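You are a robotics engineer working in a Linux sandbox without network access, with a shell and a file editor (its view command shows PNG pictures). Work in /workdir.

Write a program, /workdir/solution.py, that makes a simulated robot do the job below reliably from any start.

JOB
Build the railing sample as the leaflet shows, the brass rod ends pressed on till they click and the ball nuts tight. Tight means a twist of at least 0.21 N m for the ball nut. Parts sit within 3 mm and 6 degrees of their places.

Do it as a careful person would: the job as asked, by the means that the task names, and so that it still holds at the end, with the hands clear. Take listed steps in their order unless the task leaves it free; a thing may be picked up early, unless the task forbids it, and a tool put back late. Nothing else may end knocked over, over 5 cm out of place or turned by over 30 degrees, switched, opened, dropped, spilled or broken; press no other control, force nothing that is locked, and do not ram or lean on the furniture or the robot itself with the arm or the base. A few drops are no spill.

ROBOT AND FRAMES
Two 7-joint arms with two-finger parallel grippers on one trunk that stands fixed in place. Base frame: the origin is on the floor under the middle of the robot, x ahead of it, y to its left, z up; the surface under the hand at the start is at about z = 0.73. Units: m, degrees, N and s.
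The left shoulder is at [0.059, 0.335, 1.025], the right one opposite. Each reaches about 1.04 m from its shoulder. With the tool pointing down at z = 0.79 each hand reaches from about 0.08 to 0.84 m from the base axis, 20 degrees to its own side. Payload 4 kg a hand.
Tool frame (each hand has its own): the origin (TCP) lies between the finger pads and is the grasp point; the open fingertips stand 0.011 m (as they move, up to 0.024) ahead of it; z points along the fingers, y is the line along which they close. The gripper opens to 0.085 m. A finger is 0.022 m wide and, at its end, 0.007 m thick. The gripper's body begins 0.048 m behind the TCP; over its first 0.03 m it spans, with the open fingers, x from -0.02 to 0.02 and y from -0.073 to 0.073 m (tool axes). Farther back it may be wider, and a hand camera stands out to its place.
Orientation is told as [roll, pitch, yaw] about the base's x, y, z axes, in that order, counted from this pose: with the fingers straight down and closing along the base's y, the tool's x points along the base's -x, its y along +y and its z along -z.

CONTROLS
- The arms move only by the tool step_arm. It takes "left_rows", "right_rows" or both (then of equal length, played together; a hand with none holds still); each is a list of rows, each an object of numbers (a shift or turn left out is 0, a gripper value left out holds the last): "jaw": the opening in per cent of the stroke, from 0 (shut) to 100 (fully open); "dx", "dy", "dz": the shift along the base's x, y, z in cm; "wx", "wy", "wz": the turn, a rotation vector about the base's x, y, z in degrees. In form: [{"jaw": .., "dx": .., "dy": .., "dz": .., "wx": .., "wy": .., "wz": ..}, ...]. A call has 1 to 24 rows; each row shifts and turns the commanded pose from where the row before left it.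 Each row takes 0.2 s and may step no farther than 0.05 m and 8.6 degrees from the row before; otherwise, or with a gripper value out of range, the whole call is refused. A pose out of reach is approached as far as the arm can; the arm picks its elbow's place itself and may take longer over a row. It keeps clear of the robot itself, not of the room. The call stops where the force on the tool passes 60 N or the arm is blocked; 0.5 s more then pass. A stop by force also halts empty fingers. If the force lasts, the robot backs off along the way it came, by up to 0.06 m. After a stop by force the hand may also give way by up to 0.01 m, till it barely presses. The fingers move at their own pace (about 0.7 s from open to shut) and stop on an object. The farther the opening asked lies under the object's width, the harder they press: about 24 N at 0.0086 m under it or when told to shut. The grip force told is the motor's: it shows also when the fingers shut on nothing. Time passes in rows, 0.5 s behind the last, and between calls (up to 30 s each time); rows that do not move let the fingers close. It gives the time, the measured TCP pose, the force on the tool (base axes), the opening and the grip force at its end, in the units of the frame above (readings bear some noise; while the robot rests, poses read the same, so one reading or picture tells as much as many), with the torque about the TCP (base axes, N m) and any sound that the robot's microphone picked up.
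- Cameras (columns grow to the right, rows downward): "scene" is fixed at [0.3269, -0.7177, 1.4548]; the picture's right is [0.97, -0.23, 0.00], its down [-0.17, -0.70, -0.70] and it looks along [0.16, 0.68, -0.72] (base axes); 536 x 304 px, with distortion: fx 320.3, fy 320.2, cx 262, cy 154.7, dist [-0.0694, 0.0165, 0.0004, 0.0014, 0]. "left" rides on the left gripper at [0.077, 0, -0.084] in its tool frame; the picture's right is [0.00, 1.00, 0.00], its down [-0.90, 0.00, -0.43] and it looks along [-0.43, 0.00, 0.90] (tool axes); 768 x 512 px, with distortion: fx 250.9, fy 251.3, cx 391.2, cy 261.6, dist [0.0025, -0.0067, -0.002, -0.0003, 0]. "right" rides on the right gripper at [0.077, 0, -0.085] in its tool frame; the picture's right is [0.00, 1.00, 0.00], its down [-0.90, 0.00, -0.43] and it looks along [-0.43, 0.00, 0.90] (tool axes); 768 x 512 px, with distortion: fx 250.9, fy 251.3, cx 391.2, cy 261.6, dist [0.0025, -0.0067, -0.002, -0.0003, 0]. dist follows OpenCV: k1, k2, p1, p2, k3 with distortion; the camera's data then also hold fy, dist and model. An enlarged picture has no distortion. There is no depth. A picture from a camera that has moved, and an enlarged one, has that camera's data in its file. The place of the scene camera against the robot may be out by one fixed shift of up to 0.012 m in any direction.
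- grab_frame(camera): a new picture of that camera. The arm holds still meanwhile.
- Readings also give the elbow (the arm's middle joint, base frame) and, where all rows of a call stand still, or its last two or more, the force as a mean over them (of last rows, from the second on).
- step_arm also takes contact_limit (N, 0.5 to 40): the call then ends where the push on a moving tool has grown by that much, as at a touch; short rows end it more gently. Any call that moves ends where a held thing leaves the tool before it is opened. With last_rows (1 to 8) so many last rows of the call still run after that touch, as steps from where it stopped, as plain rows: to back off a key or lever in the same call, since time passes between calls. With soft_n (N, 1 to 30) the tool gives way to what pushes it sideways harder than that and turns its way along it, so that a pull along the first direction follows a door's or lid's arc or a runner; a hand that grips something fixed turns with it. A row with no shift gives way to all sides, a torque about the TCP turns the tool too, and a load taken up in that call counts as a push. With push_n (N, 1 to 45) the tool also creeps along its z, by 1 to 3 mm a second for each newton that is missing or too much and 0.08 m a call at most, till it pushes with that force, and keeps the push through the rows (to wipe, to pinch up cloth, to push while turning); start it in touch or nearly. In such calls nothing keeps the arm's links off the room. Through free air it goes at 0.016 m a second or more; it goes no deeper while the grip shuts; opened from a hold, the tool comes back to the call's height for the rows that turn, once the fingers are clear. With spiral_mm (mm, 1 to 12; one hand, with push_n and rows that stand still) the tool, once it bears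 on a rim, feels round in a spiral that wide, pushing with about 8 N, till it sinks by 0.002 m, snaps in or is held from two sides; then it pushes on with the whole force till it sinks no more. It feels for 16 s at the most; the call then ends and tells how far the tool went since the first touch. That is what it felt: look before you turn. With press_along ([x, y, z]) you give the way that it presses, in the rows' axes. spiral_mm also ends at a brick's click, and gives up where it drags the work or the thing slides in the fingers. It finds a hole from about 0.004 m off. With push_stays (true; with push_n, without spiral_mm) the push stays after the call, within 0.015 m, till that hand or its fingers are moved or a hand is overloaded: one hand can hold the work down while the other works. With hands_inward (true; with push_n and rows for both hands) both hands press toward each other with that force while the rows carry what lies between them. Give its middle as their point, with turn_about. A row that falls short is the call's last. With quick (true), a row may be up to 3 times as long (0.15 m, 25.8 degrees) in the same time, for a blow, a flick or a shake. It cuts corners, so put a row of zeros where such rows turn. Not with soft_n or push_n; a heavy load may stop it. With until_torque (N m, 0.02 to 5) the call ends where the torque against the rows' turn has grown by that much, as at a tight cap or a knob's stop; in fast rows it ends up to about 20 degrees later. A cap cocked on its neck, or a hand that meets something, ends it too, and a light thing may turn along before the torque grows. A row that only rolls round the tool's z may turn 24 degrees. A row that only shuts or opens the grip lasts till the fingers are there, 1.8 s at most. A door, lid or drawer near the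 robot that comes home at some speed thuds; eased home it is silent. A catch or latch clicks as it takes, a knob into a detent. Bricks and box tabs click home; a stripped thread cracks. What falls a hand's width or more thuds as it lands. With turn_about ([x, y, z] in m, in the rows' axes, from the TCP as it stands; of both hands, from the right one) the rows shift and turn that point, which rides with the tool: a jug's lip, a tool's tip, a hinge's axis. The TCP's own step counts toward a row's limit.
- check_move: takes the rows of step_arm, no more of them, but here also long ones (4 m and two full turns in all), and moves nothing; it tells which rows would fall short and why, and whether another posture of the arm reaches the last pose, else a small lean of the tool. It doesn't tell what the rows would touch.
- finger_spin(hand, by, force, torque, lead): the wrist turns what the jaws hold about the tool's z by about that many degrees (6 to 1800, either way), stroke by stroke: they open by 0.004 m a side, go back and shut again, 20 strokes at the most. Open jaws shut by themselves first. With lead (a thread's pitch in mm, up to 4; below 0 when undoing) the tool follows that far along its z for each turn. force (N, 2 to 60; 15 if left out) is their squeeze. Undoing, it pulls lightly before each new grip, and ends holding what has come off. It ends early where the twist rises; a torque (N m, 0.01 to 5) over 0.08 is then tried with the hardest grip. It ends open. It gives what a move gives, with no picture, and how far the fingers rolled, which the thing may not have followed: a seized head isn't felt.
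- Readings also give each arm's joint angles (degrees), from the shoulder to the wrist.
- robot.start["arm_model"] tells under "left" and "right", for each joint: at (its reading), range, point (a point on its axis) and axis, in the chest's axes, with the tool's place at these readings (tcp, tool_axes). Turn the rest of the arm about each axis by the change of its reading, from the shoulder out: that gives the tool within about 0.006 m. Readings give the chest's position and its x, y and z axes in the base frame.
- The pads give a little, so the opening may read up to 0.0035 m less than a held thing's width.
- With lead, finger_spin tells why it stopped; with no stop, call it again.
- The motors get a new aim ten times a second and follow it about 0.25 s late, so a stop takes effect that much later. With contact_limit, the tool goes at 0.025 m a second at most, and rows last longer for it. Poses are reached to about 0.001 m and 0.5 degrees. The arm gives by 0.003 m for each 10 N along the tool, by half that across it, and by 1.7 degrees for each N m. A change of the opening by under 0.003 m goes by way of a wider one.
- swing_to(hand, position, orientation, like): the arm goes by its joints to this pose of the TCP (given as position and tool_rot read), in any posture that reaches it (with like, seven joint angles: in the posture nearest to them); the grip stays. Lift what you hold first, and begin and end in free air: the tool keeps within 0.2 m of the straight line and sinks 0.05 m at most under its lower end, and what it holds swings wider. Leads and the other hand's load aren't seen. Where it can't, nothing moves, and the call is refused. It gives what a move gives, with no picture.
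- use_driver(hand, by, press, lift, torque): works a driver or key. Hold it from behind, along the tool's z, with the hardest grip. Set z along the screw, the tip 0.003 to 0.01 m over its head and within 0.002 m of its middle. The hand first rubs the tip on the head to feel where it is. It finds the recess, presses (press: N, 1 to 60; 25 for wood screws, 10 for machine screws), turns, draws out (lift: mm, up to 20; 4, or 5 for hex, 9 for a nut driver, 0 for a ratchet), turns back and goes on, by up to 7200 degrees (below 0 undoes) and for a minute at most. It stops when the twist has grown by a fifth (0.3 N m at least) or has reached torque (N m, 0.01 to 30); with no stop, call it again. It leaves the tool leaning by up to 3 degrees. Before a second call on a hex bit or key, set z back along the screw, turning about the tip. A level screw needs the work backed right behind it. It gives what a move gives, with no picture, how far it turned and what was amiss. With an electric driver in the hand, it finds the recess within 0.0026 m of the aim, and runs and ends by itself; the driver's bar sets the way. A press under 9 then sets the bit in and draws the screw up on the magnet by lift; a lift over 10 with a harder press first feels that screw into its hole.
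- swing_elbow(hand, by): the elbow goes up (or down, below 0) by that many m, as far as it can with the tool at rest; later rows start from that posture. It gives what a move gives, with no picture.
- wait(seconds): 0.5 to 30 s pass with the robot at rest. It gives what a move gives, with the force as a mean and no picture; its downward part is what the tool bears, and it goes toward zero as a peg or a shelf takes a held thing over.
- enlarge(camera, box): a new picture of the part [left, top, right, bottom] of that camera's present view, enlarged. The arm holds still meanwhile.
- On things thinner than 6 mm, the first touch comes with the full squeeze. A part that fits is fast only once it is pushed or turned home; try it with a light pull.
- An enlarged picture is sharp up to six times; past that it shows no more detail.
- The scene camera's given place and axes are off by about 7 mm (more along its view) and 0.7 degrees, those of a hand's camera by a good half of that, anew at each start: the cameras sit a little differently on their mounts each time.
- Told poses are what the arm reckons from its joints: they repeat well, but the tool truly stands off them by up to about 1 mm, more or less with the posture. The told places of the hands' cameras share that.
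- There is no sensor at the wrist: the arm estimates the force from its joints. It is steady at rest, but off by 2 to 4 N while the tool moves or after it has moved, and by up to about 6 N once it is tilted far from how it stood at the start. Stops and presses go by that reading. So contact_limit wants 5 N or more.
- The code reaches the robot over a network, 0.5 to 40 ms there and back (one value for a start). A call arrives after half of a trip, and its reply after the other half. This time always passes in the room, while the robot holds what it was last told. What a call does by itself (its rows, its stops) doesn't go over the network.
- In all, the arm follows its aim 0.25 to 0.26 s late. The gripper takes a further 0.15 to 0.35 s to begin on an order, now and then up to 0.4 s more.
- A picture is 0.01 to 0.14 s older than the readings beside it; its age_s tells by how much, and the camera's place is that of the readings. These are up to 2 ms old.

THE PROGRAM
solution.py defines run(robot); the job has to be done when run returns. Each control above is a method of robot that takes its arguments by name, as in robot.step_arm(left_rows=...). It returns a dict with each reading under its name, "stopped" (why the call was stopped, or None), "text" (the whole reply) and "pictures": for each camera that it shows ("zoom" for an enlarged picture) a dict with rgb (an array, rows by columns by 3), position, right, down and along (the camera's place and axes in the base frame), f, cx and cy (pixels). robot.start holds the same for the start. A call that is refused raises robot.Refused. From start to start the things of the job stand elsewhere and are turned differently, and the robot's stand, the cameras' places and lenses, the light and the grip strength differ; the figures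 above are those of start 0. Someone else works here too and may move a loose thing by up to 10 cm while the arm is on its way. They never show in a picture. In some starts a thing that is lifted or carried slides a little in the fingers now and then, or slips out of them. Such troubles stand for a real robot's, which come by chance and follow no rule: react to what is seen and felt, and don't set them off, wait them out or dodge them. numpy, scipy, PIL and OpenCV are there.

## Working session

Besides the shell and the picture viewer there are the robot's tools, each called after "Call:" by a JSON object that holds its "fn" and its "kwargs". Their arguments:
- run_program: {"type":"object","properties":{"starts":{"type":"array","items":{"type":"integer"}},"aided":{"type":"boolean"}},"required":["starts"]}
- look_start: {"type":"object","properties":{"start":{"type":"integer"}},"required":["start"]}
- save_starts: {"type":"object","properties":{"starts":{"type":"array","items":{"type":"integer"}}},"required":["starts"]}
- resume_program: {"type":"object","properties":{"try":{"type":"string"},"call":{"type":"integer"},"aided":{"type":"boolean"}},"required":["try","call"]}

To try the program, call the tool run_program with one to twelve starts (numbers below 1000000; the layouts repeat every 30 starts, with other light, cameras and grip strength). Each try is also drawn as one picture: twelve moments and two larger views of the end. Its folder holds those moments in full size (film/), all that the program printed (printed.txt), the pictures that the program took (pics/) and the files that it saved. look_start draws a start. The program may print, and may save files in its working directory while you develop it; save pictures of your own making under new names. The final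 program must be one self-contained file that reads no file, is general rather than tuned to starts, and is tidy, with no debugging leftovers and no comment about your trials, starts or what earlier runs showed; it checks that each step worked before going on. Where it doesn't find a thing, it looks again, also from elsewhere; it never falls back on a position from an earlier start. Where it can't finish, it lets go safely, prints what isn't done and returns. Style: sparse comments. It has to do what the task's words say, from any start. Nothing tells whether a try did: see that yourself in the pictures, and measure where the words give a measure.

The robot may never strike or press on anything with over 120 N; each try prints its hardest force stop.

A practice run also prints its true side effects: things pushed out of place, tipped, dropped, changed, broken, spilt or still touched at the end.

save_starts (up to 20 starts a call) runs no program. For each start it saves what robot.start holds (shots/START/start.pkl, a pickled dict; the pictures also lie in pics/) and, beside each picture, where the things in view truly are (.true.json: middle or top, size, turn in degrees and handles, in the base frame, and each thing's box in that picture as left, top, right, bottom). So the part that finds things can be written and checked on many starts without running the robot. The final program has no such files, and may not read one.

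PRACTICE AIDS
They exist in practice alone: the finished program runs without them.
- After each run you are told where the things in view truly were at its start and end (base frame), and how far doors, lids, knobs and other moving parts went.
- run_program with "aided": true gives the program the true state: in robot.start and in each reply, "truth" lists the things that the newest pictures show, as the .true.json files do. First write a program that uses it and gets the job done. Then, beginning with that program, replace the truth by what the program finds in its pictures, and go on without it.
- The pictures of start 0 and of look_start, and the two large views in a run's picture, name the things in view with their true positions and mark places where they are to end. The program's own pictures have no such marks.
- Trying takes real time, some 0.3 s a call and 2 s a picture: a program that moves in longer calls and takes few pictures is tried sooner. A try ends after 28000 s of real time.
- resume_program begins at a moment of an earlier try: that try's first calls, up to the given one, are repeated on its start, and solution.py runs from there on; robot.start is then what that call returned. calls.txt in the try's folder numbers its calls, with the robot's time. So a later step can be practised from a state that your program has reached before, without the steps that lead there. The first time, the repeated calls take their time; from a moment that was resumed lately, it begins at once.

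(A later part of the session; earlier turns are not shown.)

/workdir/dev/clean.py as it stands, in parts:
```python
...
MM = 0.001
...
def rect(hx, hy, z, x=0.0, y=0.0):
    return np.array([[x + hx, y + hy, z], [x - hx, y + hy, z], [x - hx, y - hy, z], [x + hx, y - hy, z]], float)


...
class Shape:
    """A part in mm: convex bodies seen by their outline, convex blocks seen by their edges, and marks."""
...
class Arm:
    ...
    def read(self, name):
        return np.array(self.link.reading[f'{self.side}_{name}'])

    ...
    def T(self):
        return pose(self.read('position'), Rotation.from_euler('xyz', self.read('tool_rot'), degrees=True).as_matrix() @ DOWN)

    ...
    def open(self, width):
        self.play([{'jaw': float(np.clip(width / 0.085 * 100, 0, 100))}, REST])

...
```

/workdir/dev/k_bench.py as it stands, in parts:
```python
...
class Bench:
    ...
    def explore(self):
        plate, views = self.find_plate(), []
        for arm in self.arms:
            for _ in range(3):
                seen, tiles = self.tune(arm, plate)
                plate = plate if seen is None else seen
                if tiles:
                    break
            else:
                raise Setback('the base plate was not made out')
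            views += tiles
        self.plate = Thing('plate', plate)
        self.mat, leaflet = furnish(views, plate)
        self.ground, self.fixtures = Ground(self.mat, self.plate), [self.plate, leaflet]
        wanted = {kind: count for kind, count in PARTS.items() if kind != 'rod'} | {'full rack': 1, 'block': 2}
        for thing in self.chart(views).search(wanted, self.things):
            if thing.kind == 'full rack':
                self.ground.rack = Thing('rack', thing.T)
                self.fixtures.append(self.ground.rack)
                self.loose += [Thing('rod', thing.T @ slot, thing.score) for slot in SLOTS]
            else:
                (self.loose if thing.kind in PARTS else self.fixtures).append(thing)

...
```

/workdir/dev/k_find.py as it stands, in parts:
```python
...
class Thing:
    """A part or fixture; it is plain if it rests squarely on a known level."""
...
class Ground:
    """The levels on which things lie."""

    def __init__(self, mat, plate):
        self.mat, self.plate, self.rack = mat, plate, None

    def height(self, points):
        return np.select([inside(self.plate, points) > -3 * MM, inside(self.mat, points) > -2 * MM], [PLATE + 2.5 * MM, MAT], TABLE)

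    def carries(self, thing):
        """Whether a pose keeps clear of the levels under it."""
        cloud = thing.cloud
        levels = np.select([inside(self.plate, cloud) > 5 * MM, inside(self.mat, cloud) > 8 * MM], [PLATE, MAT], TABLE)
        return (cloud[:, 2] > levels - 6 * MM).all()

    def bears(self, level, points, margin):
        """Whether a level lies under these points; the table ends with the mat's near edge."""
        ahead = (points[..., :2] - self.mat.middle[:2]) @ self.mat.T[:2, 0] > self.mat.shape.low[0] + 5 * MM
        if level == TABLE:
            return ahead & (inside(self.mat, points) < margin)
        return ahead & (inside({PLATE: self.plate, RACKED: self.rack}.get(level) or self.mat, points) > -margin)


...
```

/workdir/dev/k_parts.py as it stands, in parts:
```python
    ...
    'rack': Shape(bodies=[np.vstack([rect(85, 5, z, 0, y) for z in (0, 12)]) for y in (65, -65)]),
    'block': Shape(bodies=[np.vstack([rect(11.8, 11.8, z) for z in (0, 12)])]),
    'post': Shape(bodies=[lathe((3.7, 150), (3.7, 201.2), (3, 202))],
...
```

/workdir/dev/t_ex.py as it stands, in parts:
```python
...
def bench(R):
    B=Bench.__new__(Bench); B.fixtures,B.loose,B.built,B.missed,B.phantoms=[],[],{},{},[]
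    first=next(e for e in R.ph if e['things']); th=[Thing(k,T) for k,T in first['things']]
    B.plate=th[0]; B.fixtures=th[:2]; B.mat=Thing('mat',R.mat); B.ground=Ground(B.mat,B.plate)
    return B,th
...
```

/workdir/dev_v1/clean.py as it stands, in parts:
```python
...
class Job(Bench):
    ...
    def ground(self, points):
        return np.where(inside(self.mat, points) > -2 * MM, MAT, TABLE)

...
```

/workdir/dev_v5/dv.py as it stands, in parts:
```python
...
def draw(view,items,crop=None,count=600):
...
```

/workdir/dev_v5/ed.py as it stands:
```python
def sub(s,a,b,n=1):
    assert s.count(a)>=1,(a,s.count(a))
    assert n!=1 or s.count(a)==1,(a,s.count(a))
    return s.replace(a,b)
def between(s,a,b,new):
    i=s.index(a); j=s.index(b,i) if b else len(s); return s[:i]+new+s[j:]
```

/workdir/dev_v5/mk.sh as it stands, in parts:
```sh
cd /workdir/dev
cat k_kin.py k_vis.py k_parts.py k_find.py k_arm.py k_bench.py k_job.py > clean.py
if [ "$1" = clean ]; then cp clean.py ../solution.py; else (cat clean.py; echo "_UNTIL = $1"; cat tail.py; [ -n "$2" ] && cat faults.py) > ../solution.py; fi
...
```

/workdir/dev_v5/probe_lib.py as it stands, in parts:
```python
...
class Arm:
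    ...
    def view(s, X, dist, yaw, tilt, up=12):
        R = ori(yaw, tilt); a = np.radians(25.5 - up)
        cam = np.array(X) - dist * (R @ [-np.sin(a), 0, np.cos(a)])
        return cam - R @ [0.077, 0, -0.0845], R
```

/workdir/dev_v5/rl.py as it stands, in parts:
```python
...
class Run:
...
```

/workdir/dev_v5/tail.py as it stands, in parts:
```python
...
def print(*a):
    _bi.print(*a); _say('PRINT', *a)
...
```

```bash
cd /workdir/dev && python - <<'E'
from ed import *
s=open('k_parts.py').read()
s=sub(s,"    'block': Shape(","    'slots': Shape(bodies=[np.vstack([rect(80, 15, z) for z in (0, 12)])]),\n    'block': Shape(")
open('k_parts.py','w').write(s)
s=open('k_find.py').read()
s=sub(s,"self.mat, self.plate, self.rack = mat, plate, None","self.mat, self.plate, self.slots = mat, plate, None")
s=sub(s,"RACKED: self.rack}","RACKED: self.slots}")
s=sub(s,'"""The levels on which things lie."""','"""The levels on which things lie; slots is where the middle of a rod is that lies on both bars of the rack."""')
open('k_find.py','w').write(s)
s=open('k_bench.py').read()
s=sub(s,"""                self.ground.rack = Thing('rack', thing.T)
                self.fixtures.append(self.ground.rack)
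""","""                self.ground.slots = Thing('slots', thing.T)
                self.fixtures.append(Thing('rack', thing.T))
""")
open('k_bench.py','w').write(s)
E
cd /workdir; cat dev/pm.sh; sh dev/mk.sh None; time sh dev/pm.sh 1 2 3 4 2>&1 | tail -12 | cut -c1-200
```

```text
export OMP_NUM_THREADS=1 OPENBLAS_NUM_THREADS=1
cd /workdir/dev; echo $@ | tr ' ' '\n' | timeout 570 xargs -P2 -I{} sh -c 'python mock.py {} > /tmp/m{}.txt 2>&1'
for s in $@; do grep -v "sample is built" /tmp/m$s.txt | awk '!seen[$0]++' | cut -c1-260; done
1931 clean.py
1 [0.478 0.01 ] t 1021 calls 493 pics 127 cpu 63 ['rod [-43, -37]', 'rod [-43, -37]', 'rod [-43, -37]', 'restage nut [-0.02 -0.51 -0.01] t0.2>1.0']
2 [ 0.578 -0.04 ] t 1031 calls 495 pics 128 cpu 70 ['rod [-43, -37]', 'rod [-43, -37]', 'rod [-43, -37]', 'restage nut [ 0.21 -0.34 -0.01] t0.2>1.0']
3 [ 0.578 -0.09 ] t 990 calls 484 pics 126 cpu 67 ['restage cover [ 0.16  0.04 -0.01] t1.0>1.0']
4 [0.528 0.11 ] t 1030 calls 495 pics 131 cpu 52 ['cover cost 12', 'restage cover [ 0.25 -0.41 -0.02] t-1.0>0.3', 'rod [-43, -37]', 'rod [-43, -37]', 'end [-43, -37]', 'end [-43, -37]', 'end [-43, -37
real	2m13.097s
user	4m13.429s
sys	0m1.295s
```

Call:
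{"fn": "run_program", "kwargs": {"starts": [10,11,12,13,14,15,16,17,18,19], "aided": true}}

```text
start 10: the program ran to its end; ended at 1769 s after 844 calls; force stops 0; side effects: none; picture: runs/029_start10/film.png
truly, at the start (base frame, m): square post middle [0.65, 0.125, 0.843], turned 107.0 degrees; square cover middle [0.656, 0.309, 0.749], turned -64.0 degrees; brass neck middle [0.518, -0.308, 0.749], turned 86.0 degrees; stepped washer middle [0.433, -0.19, 0.754], turned -90.0 degrees; square post middle [0.595, -0.391, 0.843], turned 108.0 degrees; square cover middle [0.542, 0.406, 0.749], turned 119.0 degrees; brass neck middle [0.59, 0.011, 0.749], turned -56.0 degrees; stepped washer middle [0.433, -0.26, 0.754], turned -90.0 degrees; handrail middle [0.389, 0.053, 0.752], turned 95.0 degrees; cross rod middle [0.357, 0.298, 0.759], turned 0.0 degrees; cross rod middle [0.417, 0.298, 0.759], turned 0.0 degrees; cross rod middle [0.477, 0.298, 0.759], turned 0.0 degrees; ball nut middle [0.621, -0.116, 0.763], turned 26.0 degrees; ball nut middle [0.697, -0.248, 0.751], turned 125.0 degrees; brass rod end middle [0.556, -0.202, 0.752], turned -85.0 degrees; brass rod end middle [0.553, -0.038, 0.752], turned -158.0 degrees
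truly, at the end (base frame, m): square post middle [0.478, -0.07, 0.855], turned 89.0 degrees; square cover middle [0.478, 0.09, 0.761], turned 180.0 degrees; brass neck middle [0.478, 0.091, 0.911], turned 65.0 degrees; stepped washer middle [0.478, 0.09, 0.942], turned -123.0 degrees; square post middle [0.479, 0.09, 0.855], turned 89.0 degrees; square cover middle [0.477, -0.069, 0.761], turned -91.0 degrees; brass neck middle [0.478, -0.069, 0.911], turned -59.0 degrees; stepped washer middle [0.478, -0.069, 0.942], turned -58.0 degrees; handrail middle [0.477, 0.011, 0.928], turned 90.0 degrees; cross rod middle [0.478, 0.008, 0.808], turned 0.0 degrees; cross rod middle [0.478, 0.008, 0.841], turned -1.0 degrees; cross rod middle [0.478, 0.008, 0.874], turned -1.0 degrees; ball nut middle [0.478, -0.07, 0.968], turned 74.0 degrees; ball nut middle [0.479, 0.09, 0.968], turned -173.0 degrees; brass rod end middle [0.477, -0.096, 0.841], turned 180.0 degrees; brass rod end middle [0.478, -0.096, 0.808], turned 0.0 degrees
cover 1: the cover would not go home
cover 2: swing_to was refused: it found no way there; nothing moved
rod 2: swing_to was refused: it found no way there; nothing moved
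rod 2: swing_to was refused: it found no way there; nothing moved
rod 2: swing_to was refused: it found no way there; nothing moved
rod 2: the left arm was held up on its way
nut 1: the nut slipped out
nut 1: the nut is not where it seemed to be
nut 2: swing_to was refused: it found no way there; nothing moved
the sample is built

start 11: the program ran to its end; ended at 1550 s after 749 calls; force stops 0; side effects: none; picture: runs/029_start11/film.png
truly, at the start (base frame, m): square post middle [0.725, -0.322, 0.843], turned -44.0 degrees; square cover middle [0.394, 0.381, 0.749], turned 171.0 degrees; brass neck middle [0.384, -0.29, 0.749], turned -110.0 degrees; stepped washer middle [0.533, -0.14, 0.754], turned -90.0 degrees; square post middle [0.715, 0.096, 0.843], turned 117.0 degrees; square cover middle [0.694, 0.303, 0.749], turned 46.0 degrees; brass neck middle [0.784, -0.224, 0.737], turned 120.0 degrees; stepped washer middle [0.533, -0.21, 0.754], turned -90.0 degrees; handrail middle [0.438, 0.06, 0.752], turned -90.0 degrees; cross rod middle [0.457, 0.348, 0.759], turned 0.0 degrees; cross rod middle [0.517, 0.348, 0.759], turned 0.0 degrees; cross rod middle [0.577, 0.348, 0.759], turned 0.0 degrees; ball nut middle [0.378, -0.144, 0.763], turned 116.0 degrees; ball nut middle [0.466, -0.128, 0.763], turned -154.0 degrees; brass rod end middle [0.512, 0.159, 0.752], turned -177.0 degrees; brass rod end middle [0.732, -0.248, 0.752], turned 43.0 degrees
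truly, at the end (base frame, m): square post middle [0.578, -0.02, 0.855], turned 89.0 degrees; square cover middle [0.578, 0.14, 0.761], turned 0.0 degrees; brass neck middle [0.579, 0.139, 0.911], turned -42.0 degrees; stepped washer middle [0.579, 0.139, 0.942], turned -157.0 degrees; square post middle [0.578, 0.14, 0.855], turned 89.0 degrees; square cover middle [0.578, -0.02, 0.761], turned 90.0 degrees; stepped washer middle [0.578, -0.02, 0.942], turned -107.0 degrees; handrail middle [0.578, 0.06, 0.928], turned -90.0 degrees; cross rod middle [0.579, 0.058, 0.808], turned 0.0 degrees; cross rod middle [0.578, 0.058, 0.841], turned -1.0 degrees; cross rod middle [0.578, 0.058, 0.874], turned 0.0 degrees; ball nut middle [0.578, -0.02, 0.968], turned 25.0 degrees; ball nut middle [0.578, 0.14, 0.968], turned 149.0 degrees; brass rod end middle [0.578, -0.046, 0.874], turned 180.0 degrees; brass rod end middle [0.578, -0.046, 0.841], turned 0.0 degrees; brass rod end middle [0.578, -0.046, 0.808], turned 0.0 degrees
post 1: it does not show in its place
end 2: the end is not where it seemed to be
neck 1: the neck slipped out
the sample is built

start 12: the program ran to its end; ended at 1482 s after 732 calls; force stops 0; side effects: none; picture: runs/029_start12/film.png
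truly, at the start (base frame, m): square post middle [0.689, -0.223, 0.843], turned -169.0 degrees; square cover middle [0.633, 0.199, 0.749], turned 139.0 degrees; brass neck middle [0.583, -0.402, 0.749], turned -102.0 degrees; stepped washer middle [0.483, -0.19, 0.754], turned -90.0 degrees; square post middle [0.62, -0.027, 0.843], turned 155.0 degrees; square cover middle [0.597, 0.386, 0.749], turned 164.0 degrees; brass neck middle [0.402, -0.383, 0.749], turned -108.0 degrees; stepped washer middle [0.483, -0.26, 0.754], turned -90.0 degrees; handrail middle [0.383, 0.052, 0.752], turned 89.0 degrees; cross rod middle [0.407, 0.298, 0.759], turned 0.0 degrees; cross rod middle [0.467, 0.298, 0.759], turned 0.0 degrees; cross rod middle [0.527, 0.298, 0.759], turned 0.0 degrees; ball nut middle [0.345, -0.211, 0.763], turned -179.0 degrees; ball nut middle [0.659, -0.099, 0.763], turned -32.0 degrees; brass rod end middle [0.44, -0.236, 0.752], turned -13.0 degrees; brass rod end middle [0.448, -0.104, 0.752], turned -154.0 degrees
truly, at the end (base frame, m): square post middle [0.524, -0.07, 0.855], turned -92.0 degrees; square cover middle [0.524, -0.071, 0.761], turned 179.0 degrees; brass neck middle [0.525, -0.07, 0.911], turned -112.0 degrees; stepped washer middle [0.526, 0.09, 0.942], turned -127.0 degrees; square post middle [0.527, 0.09, 0.855], turned 89.0 degrees; square cover middle [0.527, 0.09, 0.761], turned 89.0 degrees; brass neck middle [0.527, 0.091, 0.911], turned -41.0 degrees; stepped washer middle [0.525, -0.07, 0.942], turned -51.0 degrees; handrail middle [0.526, 0.011, 0.928], turned 89.0 degrees; cross rod middle [0.526, 0.008, 0.808], turned -1.0 degrees; cross rod middle [0.525, 0.008, 0.841], turned -1.0 degrees; cross rod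 middle [0.526, 0.008, 0.874], turned -1.0 degrees; ball nut middle [0.524, -0.07, 0.968], turned -99.0 degrees; ball nut middle [0.527, 0.09, 0.968], turned -97.0 degrees; brass rod end middle [0.524, -0.096, 0.808], turned -1.0 degrees; brass rod end middle [0.524, -0.096, 0.841], turned -1.0 degrees
end 3: the end slipped out
the sample is built

start 13: the program ran to its end; ended at 3485 s after 2039 calls; force stops 0; side effects: none; picture: runs/029_start13/film.png
truly, at the start (base frame, m): square post middle [0.756, -0.319, 0.843], turned 149.0 degrees; square cover middle [0.775, 0.354, 0.749], turned -154.0 degrees; brass neck middle [0.436, -0.197, 0.749], turned -91.0 degrees; stepped washer middle [0.583, -0.14, 0.754], turned -90.0 degrees; square post middle [0.609, -0.359, 0.843], turned -47.0 degrees; square cover middle [0.779, 0.17, 0.749], turned 45.0 degrees; brass neck middle [0.695, -0.071, 0.749], turned -16.0 degrees; stepped washer middle [0.583, -0.21, 0.754], turned -90.0 degrees; handrail middle [0.474, 0.101, 0.752], turned -93.0 degrees; cross rod middle [0.507, 0.347, 0.759], turned 0.0 degrees; cross rod middle [0.567, 0.347, 0.759], turned 0.0 degrees; cross rod middle [0.627, 0.347, 0.759], turned 0.0 degrees; ball nut middle [0.606, -0.264, 0.763], turned 10.0 degrees; ball nut middle [0.666, -0.189, 0.763], turned -86.0 degrees; brass rod end middle [0.433, -0.235, 0.752], turned -175.0 degrees; brass rod end middle [0.535, 0.067, 0.752], turned 171.0 degrees
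truly, at the end (base frame, m): square post middle [0.627, -0.021, 0.855], turned -90.0 degrees; square cover middle [0.628, 0.139, 0.761], turned 180.0 degrees; brass neck middle [0.628, 0.14, 0.911], turned -85.0 degrees; stepped washer middle [0.627, -0.02, 0.942], turned -123.0 degrees; square post middle [0.628, 0.14, 0.855], turned 89.0 degrees; square cover middle [0.627, -0.021, 0.761], turned 0.0 degrees; stepped washer middle [0.628, 0.14, 0.942], turned -34.0 degrees; handrail middle [0.628, 0.06, 0.928], turned -91.0 degrees; cross rod middle [0.628, 0.057, 0.808], turned 0.0 degrees; cross rod middle [0.628, 0.057, 0.841], turned 0.0 degrees; cross rod middle [0.628, 0.058, 0.874], turned 0.0 degrees; ball nut middle [0.628, 0.14, 0.968], turned 106.0 degrees; ball nut middle [0.514, -0.281, 0.763], turned 8.0 degrees; brass rod end middle [0.627, -0.047, 0.874], turned 180.0 degrees; brass rod end middle [0.627, -0.047, 0.808], turned 179.0 degrees; brass rod end middle [0.628, -0.047, 0.841], turned 0.0 degrees
cover 2: the cover would not go home
nut 2: the nut cannot be gripped as it lies
nut 2: the nut cannot be gripped as it lies
nut 2: the nut cannot be gripped as it lies
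nut 2: the nut cannot be gripped as it lies
nut 2: the nut cannot be gripped as it lies
nut 2: the nut cannot be gripped as it lies
nut 2: the nut cannot be gripped as it lies
nut 2: the nut cannot be gripped as it lies
nut 2: the nut cannot be gripped as it lies
nut 2: the nut cannot be gripped as it lies
nut 2: the nut cannot be gripped as it lies
nut 2: the nut cannot be gripped as it lies
nut 2 could not be fitted
not done: nut 2

start 14: the program ran to its end; ended at 1698 s after 825 calls; force stops 0; side effects: none; picture: runs/029_start14/film.png
truly, at the start (base frame, m): square post middle [0.69, -0.11, 0.843], turned 146.0 degrees; square cover middle [0.726, 0.17, 0.749], turned 79.0 degrees; brass neck middle [0.671, -0.387, 0.749], turned 57.0 degrees; stepped washer middle [0.533, -0.19, 0.754], turned -90.0 degrees; square post middle [0.652, -0.04, 0.843], turned -87.0 degrees; square cover middle [0.698, 0.032, 0.749], turned -28.0 degrees; brass neck middle [0.369, -0.179, 0.749], turned 66.0 degrees; stepped washer middle [0.533, -0.26, 0.754], turned -90.0 degrees; handrail middle [0.423, -0.145, 0.752], turned 89.0 degrees; cross rod middle [0.457, 0.298, 0.759], turned 0.0 degrees; cross rod middle [0.517, 0.298, 0.759], turned 0.0 degrees; cross rod middle [0.577, 0.298, 0.759], turned 0.0 degrees; ball nut middle [0.76, -0.27, 0.763], turned 166.0 degrees; ball nut middle [0.565, -0.407, 0.763], turned 115.0 degrees; brass rod end middle [0.409, -0.401, 0.752], turned -68.0 degrees; brass rod end middle [0.46, -0.37, 0.752], turned 0.0 degrees
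truly, at the end (base frame, m): square post middle [0.579, 0.09, 0.855], turned 90.0 degrees; square cover middle [0.578, 0.09, 0.761], turned 0.0 degrees; brass neck middle [0.578, -0.07, 0.911], turned 131.0 degrees; stepped washer middle [0.578, -0.07, 0.942], turned -84.0 degrees; square post middle [0.578, -0.07, 0.855], turned -91.0 degrees; square cover middle [0.578, -0.07, 0.761], turned 180.0 degrees; brass neck middle [0.579, 0.09, 0.911], turned 115.0 degrees; stepped washer middle [0.579, 0.089, 0.942], turned -32.0 degrees; handrail middle [0.578, 0.009, 0.928], turned 90.0 degrees; cross rod middle [0.579, 0.008, 0.808], turned 0.0 degrees; cross rod middle [0.579, 0.008, 0.841], turned -1.0 degrees; cross rod middle [0.579, 0.008, 0.874], turned -1.0 degrees; ball nut middle [0.578, -0.07, 0.968], turned 123.0 degrees; ball nut middle [0.579, 0.09, 0.968], turned -96.0 degrees; brass rod end middle [0.578, -0.096, 0.808], turned 0.0 degrees; brass rod end middle [0.578, -0.096, 0.874], turned 180.0 degrees
end 1: the end slipped out
end 1: the end slipped out
neck 2: the neck slipped out
washer 2: the washer slipped out
the sample is built

start 15: the program ran to its end; ended at 1272 s after 634 calls; force stops 0; side effects: none; picture: runs/029_start15/film.png
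truly, at the start (base frame, m): square post middle [0.694, -0.077, 0.843], turned -133.0 degrees; square cover middle [0.639, 0.224, 0.749], turned 48.0 degrees; brass neck middle [0.697, -0.175, 0.749], turned 177.0 degrees; stepped washer middle [0.533, -0.24, 0.754], turned -90.0 degrees; square post middle [0.71, -0.291, 0.843], turned 39.0 degrees; square cover middle [0.67, 0.352, 0.749], turned -100.0 degrees; brass neck middle [0.662, -0.028, 0.749], turned -1.0 degrees; stepped washer middle [0.533, -0.31, 0.754], turned -90.0 degrees; handrail middle [0.438, -0.04, 0.752], turned -90.0 degrees; cross rod middle [0.457, 0.248, 0.759], turned 0.0 degrees; cross rod middle [0.517, 0.248, 0.759], turned 0.0 degrees; cross rod middle [0.577, 0.248, 0.759], turned 0.0 degrees; ball nut middle [0.38, -0.161, 0.763], turned -103.0 degrees; ball nut middle [0.459, -0.462, 0.763], turned 160.0 degrees; brass rod end middle [0.44, -0.342, 0.752], turned 180.0 degrees; brass rod end middle [0.397, -0.359, 0.752], turned 85.0 degrees
truly, at the end (base frame, m): square post middle [0.578, 0.04, 0.855], turned -91.0 degrees; square cover middle [0.578, -0.12, 0.761], turned 0.0 degrees; brass neck middle [0.578, 0.039, 0.911], turned 135.0 degrees; stepped washer middle [0.578, -0.119, 0.942], turned -107.0 degrees; square post middle [0.578, -0.12, 0.855], turned 89.0 degrees; square cover middle [0.578, 0.04, 0.761], turned 180.0 degrees; brass neck middle [0.578, -0.119, 0.911], turned 12.0 degrees; stepped washer middle [0.579, 0.04, 0.942], turned -145.0 degrees; handrail middle [0.578, -0.041, 0.928], turned -91.0 degrees; cross rod middle [0.578, -0.041, 0.808], turned -1.0 degrees; cross rod middle [0.578, -0.042, 0.841], turned -1.0 degrees; cross rod middle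 [0.578, -0.042, 0.874], turned -1.0 degrees; ball nut middle [0.578, -0.12, 0.968], turned 2.0 degrees; ball nut middle [0.578, 0.04, 0.968], turned 147.0 degrees; brass rod end middle [0.578, -0.146, 0.874], turned 180.0 degrees; brass rod end middle [0.577, -0.146, 0.841], turned 179.0 degrees
the sample is built

start 16: the program ran to its end; ended at 1234 s after 639 calls; force stops 0; side effects: none; picture: runs/029_start16/film.png
truly, at the start (base frame, m): square post middle [0.577, 0.039, 0.843], turned 78.0 degrees; square cover middle [0.59, 0.157, 0.749], turned -45.0 degrees; brass neck middle [0.27, -0.023, 0.749], turned -2.0 degrees; stepped washer middle [0.433, -0.14, 0.754], turned -90.0 degrees; square post middle [0.64, -0.196, 0.843], turned -64.0 degrees; square cover middle [0.289, 0.358, 0.749], turned -171.0 degrees; brass neck middle [0.586, -0.051, 0.749], turned 83.0 degrees; stepped washer middle [0.433, -0.21, 0.754], turned -90.0 degrees; handrail middle [0.349, 0.071, 0.752], turned 77.0 degrees; cross rod middle [0.357, 0.348, 0.759], turned 0.0 degrees; cross rod middle [0.417, 0.348, 0.759], turned 0.0 degrees; cross rod middle [0.477, 0.348, 0.759], turned 0.0 degrees; ball nut middle [0.607, -0.317, 0.763], turned 57.0 degrees; ball nut middle [0.454, -0.345, 0.763], turned -113.0 degrees; brass rod end middle [0.628, -0.086, 0.752], turned -151.0 degrees; brass rod end middle [0.554, -0.125, 0.752], turned 123.0 degrees
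truly, at the end (base frame, m): square post middle [0.477, -0.02, 0.855], turned 89.0 degrees; square cover middle [0.477, -0.02, 0.761], turned 89.0 degrees; brass neck middle [0.478, 0.14, 0.911], turned 28.0 degrees; stepped washer middle [0.478, 0.14, 0.942], turned -78.0 degrees; square post middle [0.478, 0.14, 0.855], turned -90.0 degrees; square cover middle [0.478, 0.14, 0.761], turned -90.0 degrees; brass neck middle [0.477, -0.019, 0.911], turned 59.0 degrees; stepped washer middle [0.478, -0.02, 0.942], turned -112.0 degrees; handrail middle [0.478, 0.06, 0.928], turned -90.0 degrees; cross rod middle [0.477, 0.058, 0.808], turned -1.0 degrees; cross rod middle [0.477, 0.058, 0.841], turned -1.0 degrees; cross rod middle [0.477, 0.058, 0.874], turned -1.0 degrees; ball nut middle [0.478, 0.14, 0.968], turned 55.0 degrees; ball nut middle [0.477, -0.02, 0.968], turned -52.0 degrees; brass rod end middle [0.476, -0.046, 0.841], turned 180.0 degrees; brass rod end middle [0.476, -0.046, 0.808], turned 0.0 degrees
cover 1: the right arm was held up on its way
the sample is built

start 17: the program ran to its end; ended at 1408 s after 713 calls; force stops 0; side effects: none; picture: runs/029_start17/film.png
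truly, at the start (base frame, m): square post middle [0.513, -0.285, 0.843], turned -31.0 degrees; square cover middle [0.558, 0.404, 0.749], turned 41.0 degrees; brass neck middle [0.591, -0.264, 0.749], turned -32.0 degrees; stepped washer middle [0.433, -0.14, 0.754], turned -90.0 degrees; square post middle [0.333, -0.179, 0.843], turned 174.0 degrees; square cover middle [0.683, 0.324, 0.745], turned -32.0 degrees; brass neck middle [0.576, 0.066, 0.749], turned 101.0 degrees; stepped washer middle [0.433, -0.21, 0.754], turned -90.0 degrees; handrail middle [0.338, 0.06, 0.752], turned -90.0 degrees; cross rod middle [0.357, 0.348, 0.759], turned 0.0 degrees; cross rod middle [0.417, 0.348, 0.759], turned 0.0 degrees; cross rod middle [0.477, 0.348, 0.759], turned 0.0 degrees; ball nut middle [0.369, -0.309, 0.763], turned -95.0 degrees; ball nut middle [0.294, -0.34, 0.763], turned -101.0 degrees; brass rod end middle [0.284, 0.147, 0.752], turned 19.0 degrees; brass rod end middle [0.491, -0.353, 0.752], turned -109.0 degrees
truly, at the end (base frame, m): square post middle [0.478, -0.02, 0.855], turned -91.0 degrees; square cover middle [0.478, 0.14, 0.761], turned 0.0 degrees; brass neck middle [0.479, 0.14, 0.911], turned -45.0 degrees; stepped washer middle [0.479, -0.02, 0.942], turned -91.0 degrees; square post middle [0.479, 0.14, 0.855], turned 90.0 degrees; square cover middle [0.478, -0.02, 0.761], turned 0.0 degrees; brass neck middle [0.478, -0.02, 0.911], turned 99.0 degrees; stepped washer middle [0.479, 0.139, 0.942], turned -141.0 degrees; handrail middle [0.478, 0.06, 0.928], turned -90.0 degrees; cross rod middle [0.478, 0.058, 0.808], turned -1.0 degrees; cross rod middle [0.478, 0.058, 0.841], turned -1.0 degrees; cross rod middle [0.478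, 0.058, 0.874], turned 0.0 degrees; ball nut middle [0.479, 0.14, 0.968], turned -9.0 degrees; ball nut middle [0.478, -0.02, 0.968], turned -135.0 degrees; brass rod end middle [0.478, -0.046, 0.841], turned 179.0 degrees; brass rod end middle [0.478, -0.046, 0.874], turned 0.0 degrees
end 2: the end does not lie as it seemed to
end 3: the end is not where it seemed to be
the sample is built

start 18: the program ran to its end; ended at 1317 s after 661 calls; force stops 0; side effects: none; picture: runs/029_start18/film.png
truly, at the start (base frame, m): square post middle [0.577, 0.031, 0.843], turned 58.0 degrees; square cover middle [0.639, 0.174, 0.749], turned 85.0 degrees; brass neck middle [0.336, -0.324, 0.749], turned 149.0 degrees; stepped washer middle [0.433, -0.19, 0.754], turned -90.0 degrees; square post middle [0.632, -0.011, 0.843], turned -62.0 degrees; square cover middle [0.638, 0.376, 0.749], turned 35.0 degrees; brass neck middle [0.534, -0.413, 0.749], turned 31.0 degrees; stepped washer middle [0.433, -0.26, 0.754], turned -90.0 degrees; handrail middle [0.31, -0.129, 0.752], turned 103.0 degrees; cross rod middle [0.357, 0.298, 0.759], turned 0.0 degrees; cross rod middle [0.417, 0.298, 0.759], turned 0.0 degrees; cross rod middle [0.477, 0.298, 0.759], turned 0.0 degrees; ball nut middle [0.586, -0.388, 0.763], turned 106.0 degrees; ball nut middle [0.362, -0.378, 0.763], turned -26.0 degrees; brass rod end middle [0.411, -0.034, 0.752], turned -30.0 degrees; brass rod end middle [0.271, 0.049, 0.752], turned 86.0 degrees
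truly, at the end (base frame, m): square post middle [0.479, 0.09, 0.855], turned 89.0 degrees; square cover middle [0.478, -0.07, 0.761], turned 180.0 degrees; brass neck middle [0.479, -0.07, 0.911], turned 171.0 degrees; stepped washer middle [0.478, -0.069, 0.942], turned -79.0 degrees; square post middle [0.478, -0.07, 0.855], turned -91.0 degrees; square cover middle [0.479, 0.09, 0.761], turned 0.0 degrees; brass neck middle [0.479, 0.09, 0.911], turned 3.0 degrees; stepped washer middle [0.479, 0.09, 0.942], turned -37.0 degrees; handrail middle [0.479, 0.011, 0.928], turned 90.0 degrees; cross rod middle [0.479, 0.008, 0.808], turned 0.0 degrees; cross rod middle [0.479, 0.008, 0.841], turned 0.0 degrees; cross rod middle [0.479, 0.008, 0.874], turned 0.0 degrees; ball nut middle [0.479, 0.09, 0.968], turned 177.0 degrees; ball nut middle [0.478, -0.07, 0.968], turned -156.0 degrees; brass rod end middle [0.478, -0.096, 0.874], turned -180.0 degrees; brass rod end middle [0.478, -0.096, 0.841], turned 180.0 degrees
the sample is built

start 19: the program ran to its end; ended at 1495 s after 672 calls; force stops 0; side effects: none; picture: runs/029_start19/film.png
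truly, at the start (base frame, m): square post middle [0.535, -0.408, 0.843], turned -91.0 degrees; square cover middle [0.726, 0.156, 0.749], turned 28.0 degrees; brass neck middle [0.49, -0.416, 0.749], turned 127.0 degrees; stepped washer middle [0.583, -0.19, 0.754], turned -90.0 degrees; square post middle [0.651, -0.343, 0.843], turned 27.0 degrees; square cover middle [0.735, 0.04, 0.749], turned -169.0 degrees; brass neck middle [0.497, -0.329, 0.749], turned -21.0 degrees; stepped washer middle [0.583, -0.26, 0.754], turned -90.0 degrees; handrail middle [0.488, 0.01, 0.752], turned -90.0 degrees; cross rod middle [0.507, 0.298, 0.759], turned 0.0 degrees; cross rod middle [0.567, 0.298, 0.759], turned 0.0 degrees; cross rod middle [0.627, 0.298, 0.759], turned 0.0 degrees; ball nut middle [0.528, -0.242, 0.763], turned -168.0 degrees; ball nut middle [0.723, -0.343, 0.763], turned -15.0 degrees; brass rod end middle [0.452, -0.367, 0.752], turned -138.0 degrees; brass rod end middle [0.419, -0.296, 0.752], turned -82.0 degrees
truly, at the end (base frame, m): square post middle [0.628, 0.09, 0.855], turned 90.0 degrees; square cover middle [0.629, -0.07, 0.761], turned 90.0 degrees; brass neck middle [0.592, -0.351, 0.754], turned -12.0 degrees; stepped washer middle [0.583, -0.19, 0.754], turned -90.0 degrees; square post middle [0.628, -0.07, 0.855], turned 90.0 degrees; square cover middle [0.628, 0.09, 0.761], turned -180.0 degrees; brass neck middle [0.497, -0.329, 0.749], turned -21.0 degrees; stepped washer middle [0.583, -0.26, 0.754], turned -90.0 degrees; handrail middle [0.488, 0.01, 0.752], turned -90.0 degrees; cross rod middle [0.628, 0.008, 0.808], turned 0.0 degrees; cross rod middle [0.627, 0.008, 0.841], turned 0.0 degrees; cross rod middle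 [0.628, 0.008, 0.874], turned 0.0 degrees; ball nut middle [0.528, -0.242, 0.763], turned -168.0 degrees; ball nut middle [0.723, -0.343, 0.763], turned -15.0 degrees; brass rod end middle [0.627, -0.096, 0.841], turned 0.0 degrees; brass rod end middle [0.628, -0.096, 0.808], turned 0.0 degrees
end 3: the fingers missed the end
end 3: the end is not where it seemed to be
end 3: the end is not where it seemed to be
end 3: the fingers missed the end
end 3: the end is not where it seemed to be
end 3: the fingers missed the end
end 3: the fingers missed the end
end 3: the fingers missed the end
end 3: the fingers missed the end
end 3: the end is not where it seemed to be
end 3: the end is not where it seemed to be
end 3: the end is not where it seemed to be
end 3 could not be fitted
not done: end 3, neck 1, neck 2, rail 1, washer 1, washer 2, nut 1, nut 2
```

```bash
cd /workdir
rm -rf dev_v5; cp -r dev dev_v5; sed -n '/INSTALL nut 0/,$p' runs/029_start13/log.txt | grep -v 'squeeze\|shut\|weigh' | cut -c1-150 | head -42; echo; sed -n '/INSTALL end 2/,$p' runs/029_start19/log.txt | grep -v 'squeeze\|  plan\|  gauge' | cut -c1-150 | head -70; grep found runs/029_start19/log.txt
```

```text
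  1006 c518 p100 INSTALL nut 0 cpu 83
  1006 c518 p100   plan right nut  [ 604.8 -263.   763.1] None
  1006 c518 p100   plan left nut  [ 604.8 -263.   763.1] None
  1006 c518 p100   plan right nut  [ 664.4 -187.9  763.1] None
  1006 c518 p100   plan left nut  [ 664.4 -187.9  763.1] None
  1006 c518 p100   plan right nut aside 0 [ 604.8 -263.   763.1] (0, 25, 12, 50, True)
  1015 c521 p101   plan right nut aside 0 [ 604.3 -262.6  763.1] (0, 25, 12, 50, True)
  1024 c528 p102   advance True gap -0.2 off [-1.1  0.5 -0.2] F [-0.1  0.3  0.8] 
  1031 c532 p103   regrip nut 102 shift [-0.5  0.5  0.1] turn [ 0.  -0.2 -0. ] sup 0.65>0.79 err [-1.2  1.4  0.1] tilt 0/0
  1036 c537 p103   advance True gap 0.1 off [0.6 0.3 0.1] F [-1.4  0.8  1.9] stop
  1038 c539 p103   plan right nut  [492.4 -99.8 763. ] None
  1038 c539 p103   plan left nut  [492.4 -99.8 763. ] (0, 0, 12, 50, True)
  1038 c539 p103   plan right nut  [ 664.4 -187.9  763.1] None
  1038 c539 p103   plan left nut  [ 664.4 -187.9  763.1] None
  1057 c546 p106   study nut [103, 104, 105] 0.78 True err [-0.2  0.1  0.2] tilt 0/0
  1057 c546 p106   plan left nut  [ 493.8 -100.9  763.2] (0, 0, 11, 50, True)
  1071 c553 p107   advance True gap -0.5 off [-0.4 -0.3 -0.5] F [-1.9 -0.9  0.8] 
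  1087 c559 p108   regrip nut 107 shift [-0.5 -0.1 -0.1] turn [-0.  -0.3 -0. ] sup 0.66>0.77 err [-0.1 -0.7 -0.3] tilt 0/0
  1091 c563 p108   advance True gap -0.4 off [ 0.9  0.  -0.4] F [-0.6  1.9  2.7] 
  1106 c572 p108   advance True gap -0.3 off [-0.6  0.6 -0.3] F [-1.9 -0.6  1.1] 
  1216 c613 p108   twist 0.43
  1229 c629 p108   twist 0.11
  1231 c632 p109   gauge left 108 moved [-0.1 -0.4] yaw -0.09 sup 0.80 top [-0.1 -0.6] top [0.1 0.3]
  1231 c632 p109   shown nut 108 0.45 #0 at -23 err [-1.2 -1.2  0.7] tilt 0/0
  1231 c632 p109 INSTALL nut 1 cpu 102
  1231 c632 p109   plan right nut  [ 664.4 -187.9  763.1] (11, 0, 12, 50, True)
  1231 c632 p109   plan left nut  [ 664.4 -187.9  763.1] None
  1240 c635 p110   gauge right 109 moved [-1.2  1.1] yaw 0.13 sup 0.75 top [1.  0.2] top [0.9 0.4]
  1244 c637 p111   plan right nut  [ 664.1 -187.5  763.1] None
  1244 c637 p111   plan right nut  [ 664.1 -187.5  763.1] None
  1244 c637 p111   plan left nut  [ 664.1 -187.5  763.1] None
  1244 c637 p111   plan right nut aside 0 [ 664.1 -187.5  763.1] (0, 25, 6, 50, True)
  1246 c639 p112   plan right nut aside 0 [ 664.2 -187.6  763. ] (0, 25, 6, 50, True)
  1253 c644 p113   advance True gap 0.2 off [ 0.1 -0.2  0.2] F [-1.1 -0.6  2.5] 
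  1258 c648 p114   regrip nut 113 shift [-0.4  0.7  0.2] turn [-0.  -0.2  0. ] sup 0.58>0.75 err [-0.8  2.  -0.6] tilt 0/0
  1263 c653 p114   advance True gap 0.2 off [0.3 0.1 0.2] F [-1.  -0.2  1.4] stop
  1266 c655 p114   plan right nut  [ 672.3 -179.9  763. ] None
  1266 c655 p114   plan left nut  [ 672.3 -179.9  763. ] None
  1266 c655 p114   plan right nut aside 0 [ 672.3 -179.9  763. ] (0, 25, 6, 50, True)
  1277 c661 p117   study nut [114, 115, 116] 0.74 True err [-1.   1.6  0.2] tilt 0/0
  1277 c661 p117   plan right nut aside 0 [ 673.  -180.4  763.2] (0, 25, 5, 50, True)
  1290 c666 p118   advance True gap 0.4 off [-0.2  0.3  0.4] F [ 1.  -0.2  1.8] 

   632 c308 p68 INSTALL end 2 cpu 57
   636 c310 p69   weigh end [68] 0.39 moved [-0.5 -0.6 -0. ] err [-140.  -320.2  -55.4] tilt 0/90
   640 c312 p70   weigh end [68, 69] 0.43 moved [-0.5 -0.6  0. ] err [-139.9 -320.2  -55.4] tilt 0/90
   644 c314 p71   weigh end [68, 69, 70] 0.51 moved [ 1.5  0.4 -0.1] err [-138.  -319.2  -55.5] tilt 180/90
   644 c314 p71   study end [68, 69, 70] 0.78 False err [-139.1 -318.9  -53.5] tilt 146/90
   663 c321 p74   study end [71, 72, 73] 0.80 False err [-139.1 -318.9  -53.5] tilt 146/90
   698 c327 p77   study end [74, 75, 76] 0.80 False err [-138.8 -319.   -53.1] tilt 147/90
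   712 c330 p78   weigh end [74, 75, 76, 77] 0.66 moved [-0.  -0.  -0.1] err [-138.8 -319.   -53.1] tilt 147/90
   715 c332 p78   advance True gap -0.2 off [ 0.  -0.5 -0.2] F [-0.3 -0.6  0.1] 
   716 c333 p78   shut right 25.3 30.4
   737 c339 p79   regrip end 78 shift [1.8 0.2 0.3] turn [-0.  -0.1 -0. ] sup 0.22>0.35 err [ -33.2 -248.8  -30.9] tilt 90/90
   742 c345 p79   advance False gap 10.1 off [ 0.8 -1.  10.1] F [0.5 0.8 2.3] stop
   759 c354 p82   study end [79, 80, 81] 0.79 False err [ -35.8 -242.4  -53.5] tilt 147/90
   793 c361 p85   study end [82, 83, 84] 0.79 False err [ -35.6 -242.4  -53.6] tilt 147/90
   810 c365 p86   weigh end [82, 83, 84, 85] 0.67 moved [ 0.  -0.  -0.1] err [ -35.6 -242.4  -53.6] tilt 147/90
   814 c368 p86   advance True gap -0.2 off [-0.3 -0.2 -0.2] F [-0.5  0.6  0.6] 
   815 c369 p86   shut right 25.3 30.7
   823 c373 p87   regrip end 86 shift [ 1.5 -0.   0.2] turn [ 0.  -0.2  0. ] sup 0.20>0.37 err [ -35.3 -252.2  -30.6] tilt 90/90
   829 c379 p87   advance False gap 9.6 off [0.  0.8 9.6] F [ 0.5 -0.2 -0.8] stop
   846 c388 p90   study end [87, 88, 89] 0.82 False err [ -37.5 -267.7  -53.2] tilt 146/90
   877 c394 p93   study end [90, 91, 92] 0.84 False err [ -37.6 -267.6  -53.3] tilt 146/90
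   896 c398 p94   weigh end [90, 91, 92, 93] 0.75 moved [0. 0. 0.] err [ -37.6 -267.6  -53.2] tilt 146/90
   899 c400 p94   advance True gap -0.6 off [ 0.4  0.  -0.6] F [-0.2  1.3  0.1] 
   900 c401 p94   shut right 25.3 31.1
   908 c405 p95   regrip end 94 shift [ 0.8 -0.1  0.5] turn [-0.  0.  0.] sup 0.30>0.40 err [ -32.8 -250.6  -29.7] tilt 90/90
   914 c411 p95   advance False gap 7.1 off [ 0.1 -0.2  7.1] F [ 0.3 -0.1 -1.9] stop
   928 c419 p98   study end [95, 96, 97] 0.46 False err [ -34.6 -256.6  -50. ] tilt 70/90
   944 c425 p101   study end [98, 99, 100] 0.49 False err [ -34.7 -257.2  -50.9] tilt 68/90
   957 c428 p102   weigh end [98, 99, 100, 101] 0.44 moved [-0.  0.  0.] err [ -34.8 -257.2  -50.9] tilt 67/90
   962 c432 p102   advance True gap -0.9 off [-0.1 -1.  -0.9] F [-0.5  1.   1.5] 
   964 c433 p102   shut right 14.0 30.9
   964 c433 p102 PRINT end 3: the fingers missed the end
   968 c436 p102   traced False False
   978 c442 p105   study end [102, 103, 104] 0.44 False err [ -38.5 -259.2  -52.9] tilt 73/90
   978 c442 p105 PRINT end 3: the end is not where it seemed to be
   988 c444 p105   traced False True
   998 c450 p108   hunt end [('end', np.float64(0.4), 'err [ -40.2 -258.4  -56.8] tilt 2/90')]
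  1011 c456 p111   study end [108, 109, 110] 0.44 False err [ -36.8 -259.7  -52.2] tilt 53/90
  1011 c456 p111 PRINT end 3: the end is not where it seemed to be
  1020 c458 p111   traced False True
  1020 c458 p111 INSTALL rod 2 cpu 210
  1024 c460 p111   shut left 0.0 23.3
  1033 c465 p111   push_rod from 0 to -1.3
  1040 c470 p113   shown rod 112 0.63 #0 at -45 err [-0.9 -0.3  1.1] tilt 90/90
  1054 c477 p116   hunt end [('end', np.float64(0.59), 'err [ -37.3 -258.   -53.8] tilt 91/90')]
  1067 c483 p119   study end [116, 117, 118] 0.55 False err [ -35.3 -259.3  -50.3] tilt 79/90
  1082 c489 p122   study end [119, 120, 121] 0.56 False err [ -35.1 -259.5  -50. ] tilt 84/90
  1096 c492 p123   weigh end [119, 120, 121, 122] 0.51 moved [ 0.  -0.3  0.2] err [ -35.1 -259.8  -49.9] tilt 82/90
  1101 c496 p123   advance True gap 0.5 off [-0.  -0.4  0.5] F [-0.6  0.7  1.6] 
  1102 c497 p123   shut right 14.0 31.0
  1102 c497 p123 PRINT end 3: the fingers missed the end
  1106 c500 p123   traced False False
  1117 c506 p126   study end [123, 124, 125] 0.50 False err [ -36.2 -255.2  -50. ] tilt 49/90
  1132 c512 p129   study end [126, 127, 128] 0.41 True err [ -35.7 -255.6  -56.1] tilt 90/90
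  1132 c512 p129 PRINT end 3: the end is not where it seemed to be
  1140 c514 p129   traced False True
  1150 c520 p132   hunt end [('end', np.float64(0.62), 'err [ -37.6 -254.6  -53.6] tilt 93/90')]
  1161 c526 p135   study end [132, 133, 134] 0.59 False err [ -38.2 -254.6  -51. ] tilt 83/90
  1177 c532 p138   study end [135, 136, 137] 0.59 False err [ -38.2 -254.8  -51.2] tilt 86/90
  1196 c536 p139   weigh end [135, 136, 137, 138] 0.50 moved [0.  0.  0.1] err [ -38.2 -254.8  -51.1] tilt 85/90
  1201 c540 p139   advance True gap 0.2 off [ 0.2 -0.3  0.2] F [ 1.1 -1.6 -2.7] 
  1202 c541 p139   shut right 14.0 30.9
  1202 c541 p139 PRINT end 3: the fingers missed the end
  1206 c544 p139   traced False False
  1222 c551 p142   study end [139, 140, 141] 0.47 False err [ -35.9 -256.1  -51.1] tilt 65/90
  1240 c558 p145   study end [142, 143, 144] 0.47 False err [ -36.3 -257.1  -51.9] tilt 48/90
  1252 c562 p146   weigh end [142, 143, 144, 145] 0.44 moved [ 0.  -0.3  0.7] err [ -36.3 -257.4  -51.2] tilt 48/90
  1257 c566 p146   advance True gap -0.4 off [-0.1  0.3 -0.4] F [0.7 2.2 1.2] 
  1258 c567 p146   shut right 14.0 30.8
  1258 c567 p146 PRINT end 3: the fingers missed the end
    81 c44 p18   found rail0.82 neck0.78 end0.70 cover0.67 cover0.65 end0.63 post0.61 end0.60 washer0.60 nut0.55 rod0.53 rod0.53 rod0.53 post0.53 washer0.52 nut0.52 neck0.52~ lacking {}
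```

```bash
cd /workdir && cat > /tmp/t3.py <<'E'
exec(open('/workdir/dev/t_ex.py').read().split("if __name__")[0])
R=Run('029_start19'); B,th=bench(R)
for t in th:
    if t.kind in('neck','end'): print(t.kind,t.middle/MM,round(np.degrees(np.arccos(t.T[2,2]))))
ims=[]
mounts={e['side']:e['mount'] for e in R.ph}
br=[t for t in th if t.kind in('neck','end')]
for n in (15,16):
    v=R.view(n); v.T=v.told@mounts[R.ph[n]['side']]
    ims.append(cv2.resize(draw(v,[(t.shape,t.T) for t in br],crop=np.array([[0.4,-0.28,.75],[0.55,-0.44,.75],[0.4,-0.44,.75],[0.55,-0.28,.75]]),count=40),(600,400)))
for n in (68,70):
    v=R.view(n); ims.append(cv2.resize(draw(v,[]),(600,400)))
cv2.imwrite('/tmp/a.png',np.vstack([np.hstack(ims[:2]),np.hstack(ims[2:])]))
E
python /tmp/t3.py | cut -c1-420
```

```text
neck [ 496.9 -328.9  749. ] 0
end [ 419.  -295.8  752.6] 0
end [ 452.4 -367.2  752.6] 0
end [ 488.6 -416.6  752.6] 0
neck [ 873.6 -319.   735.1] 9
```

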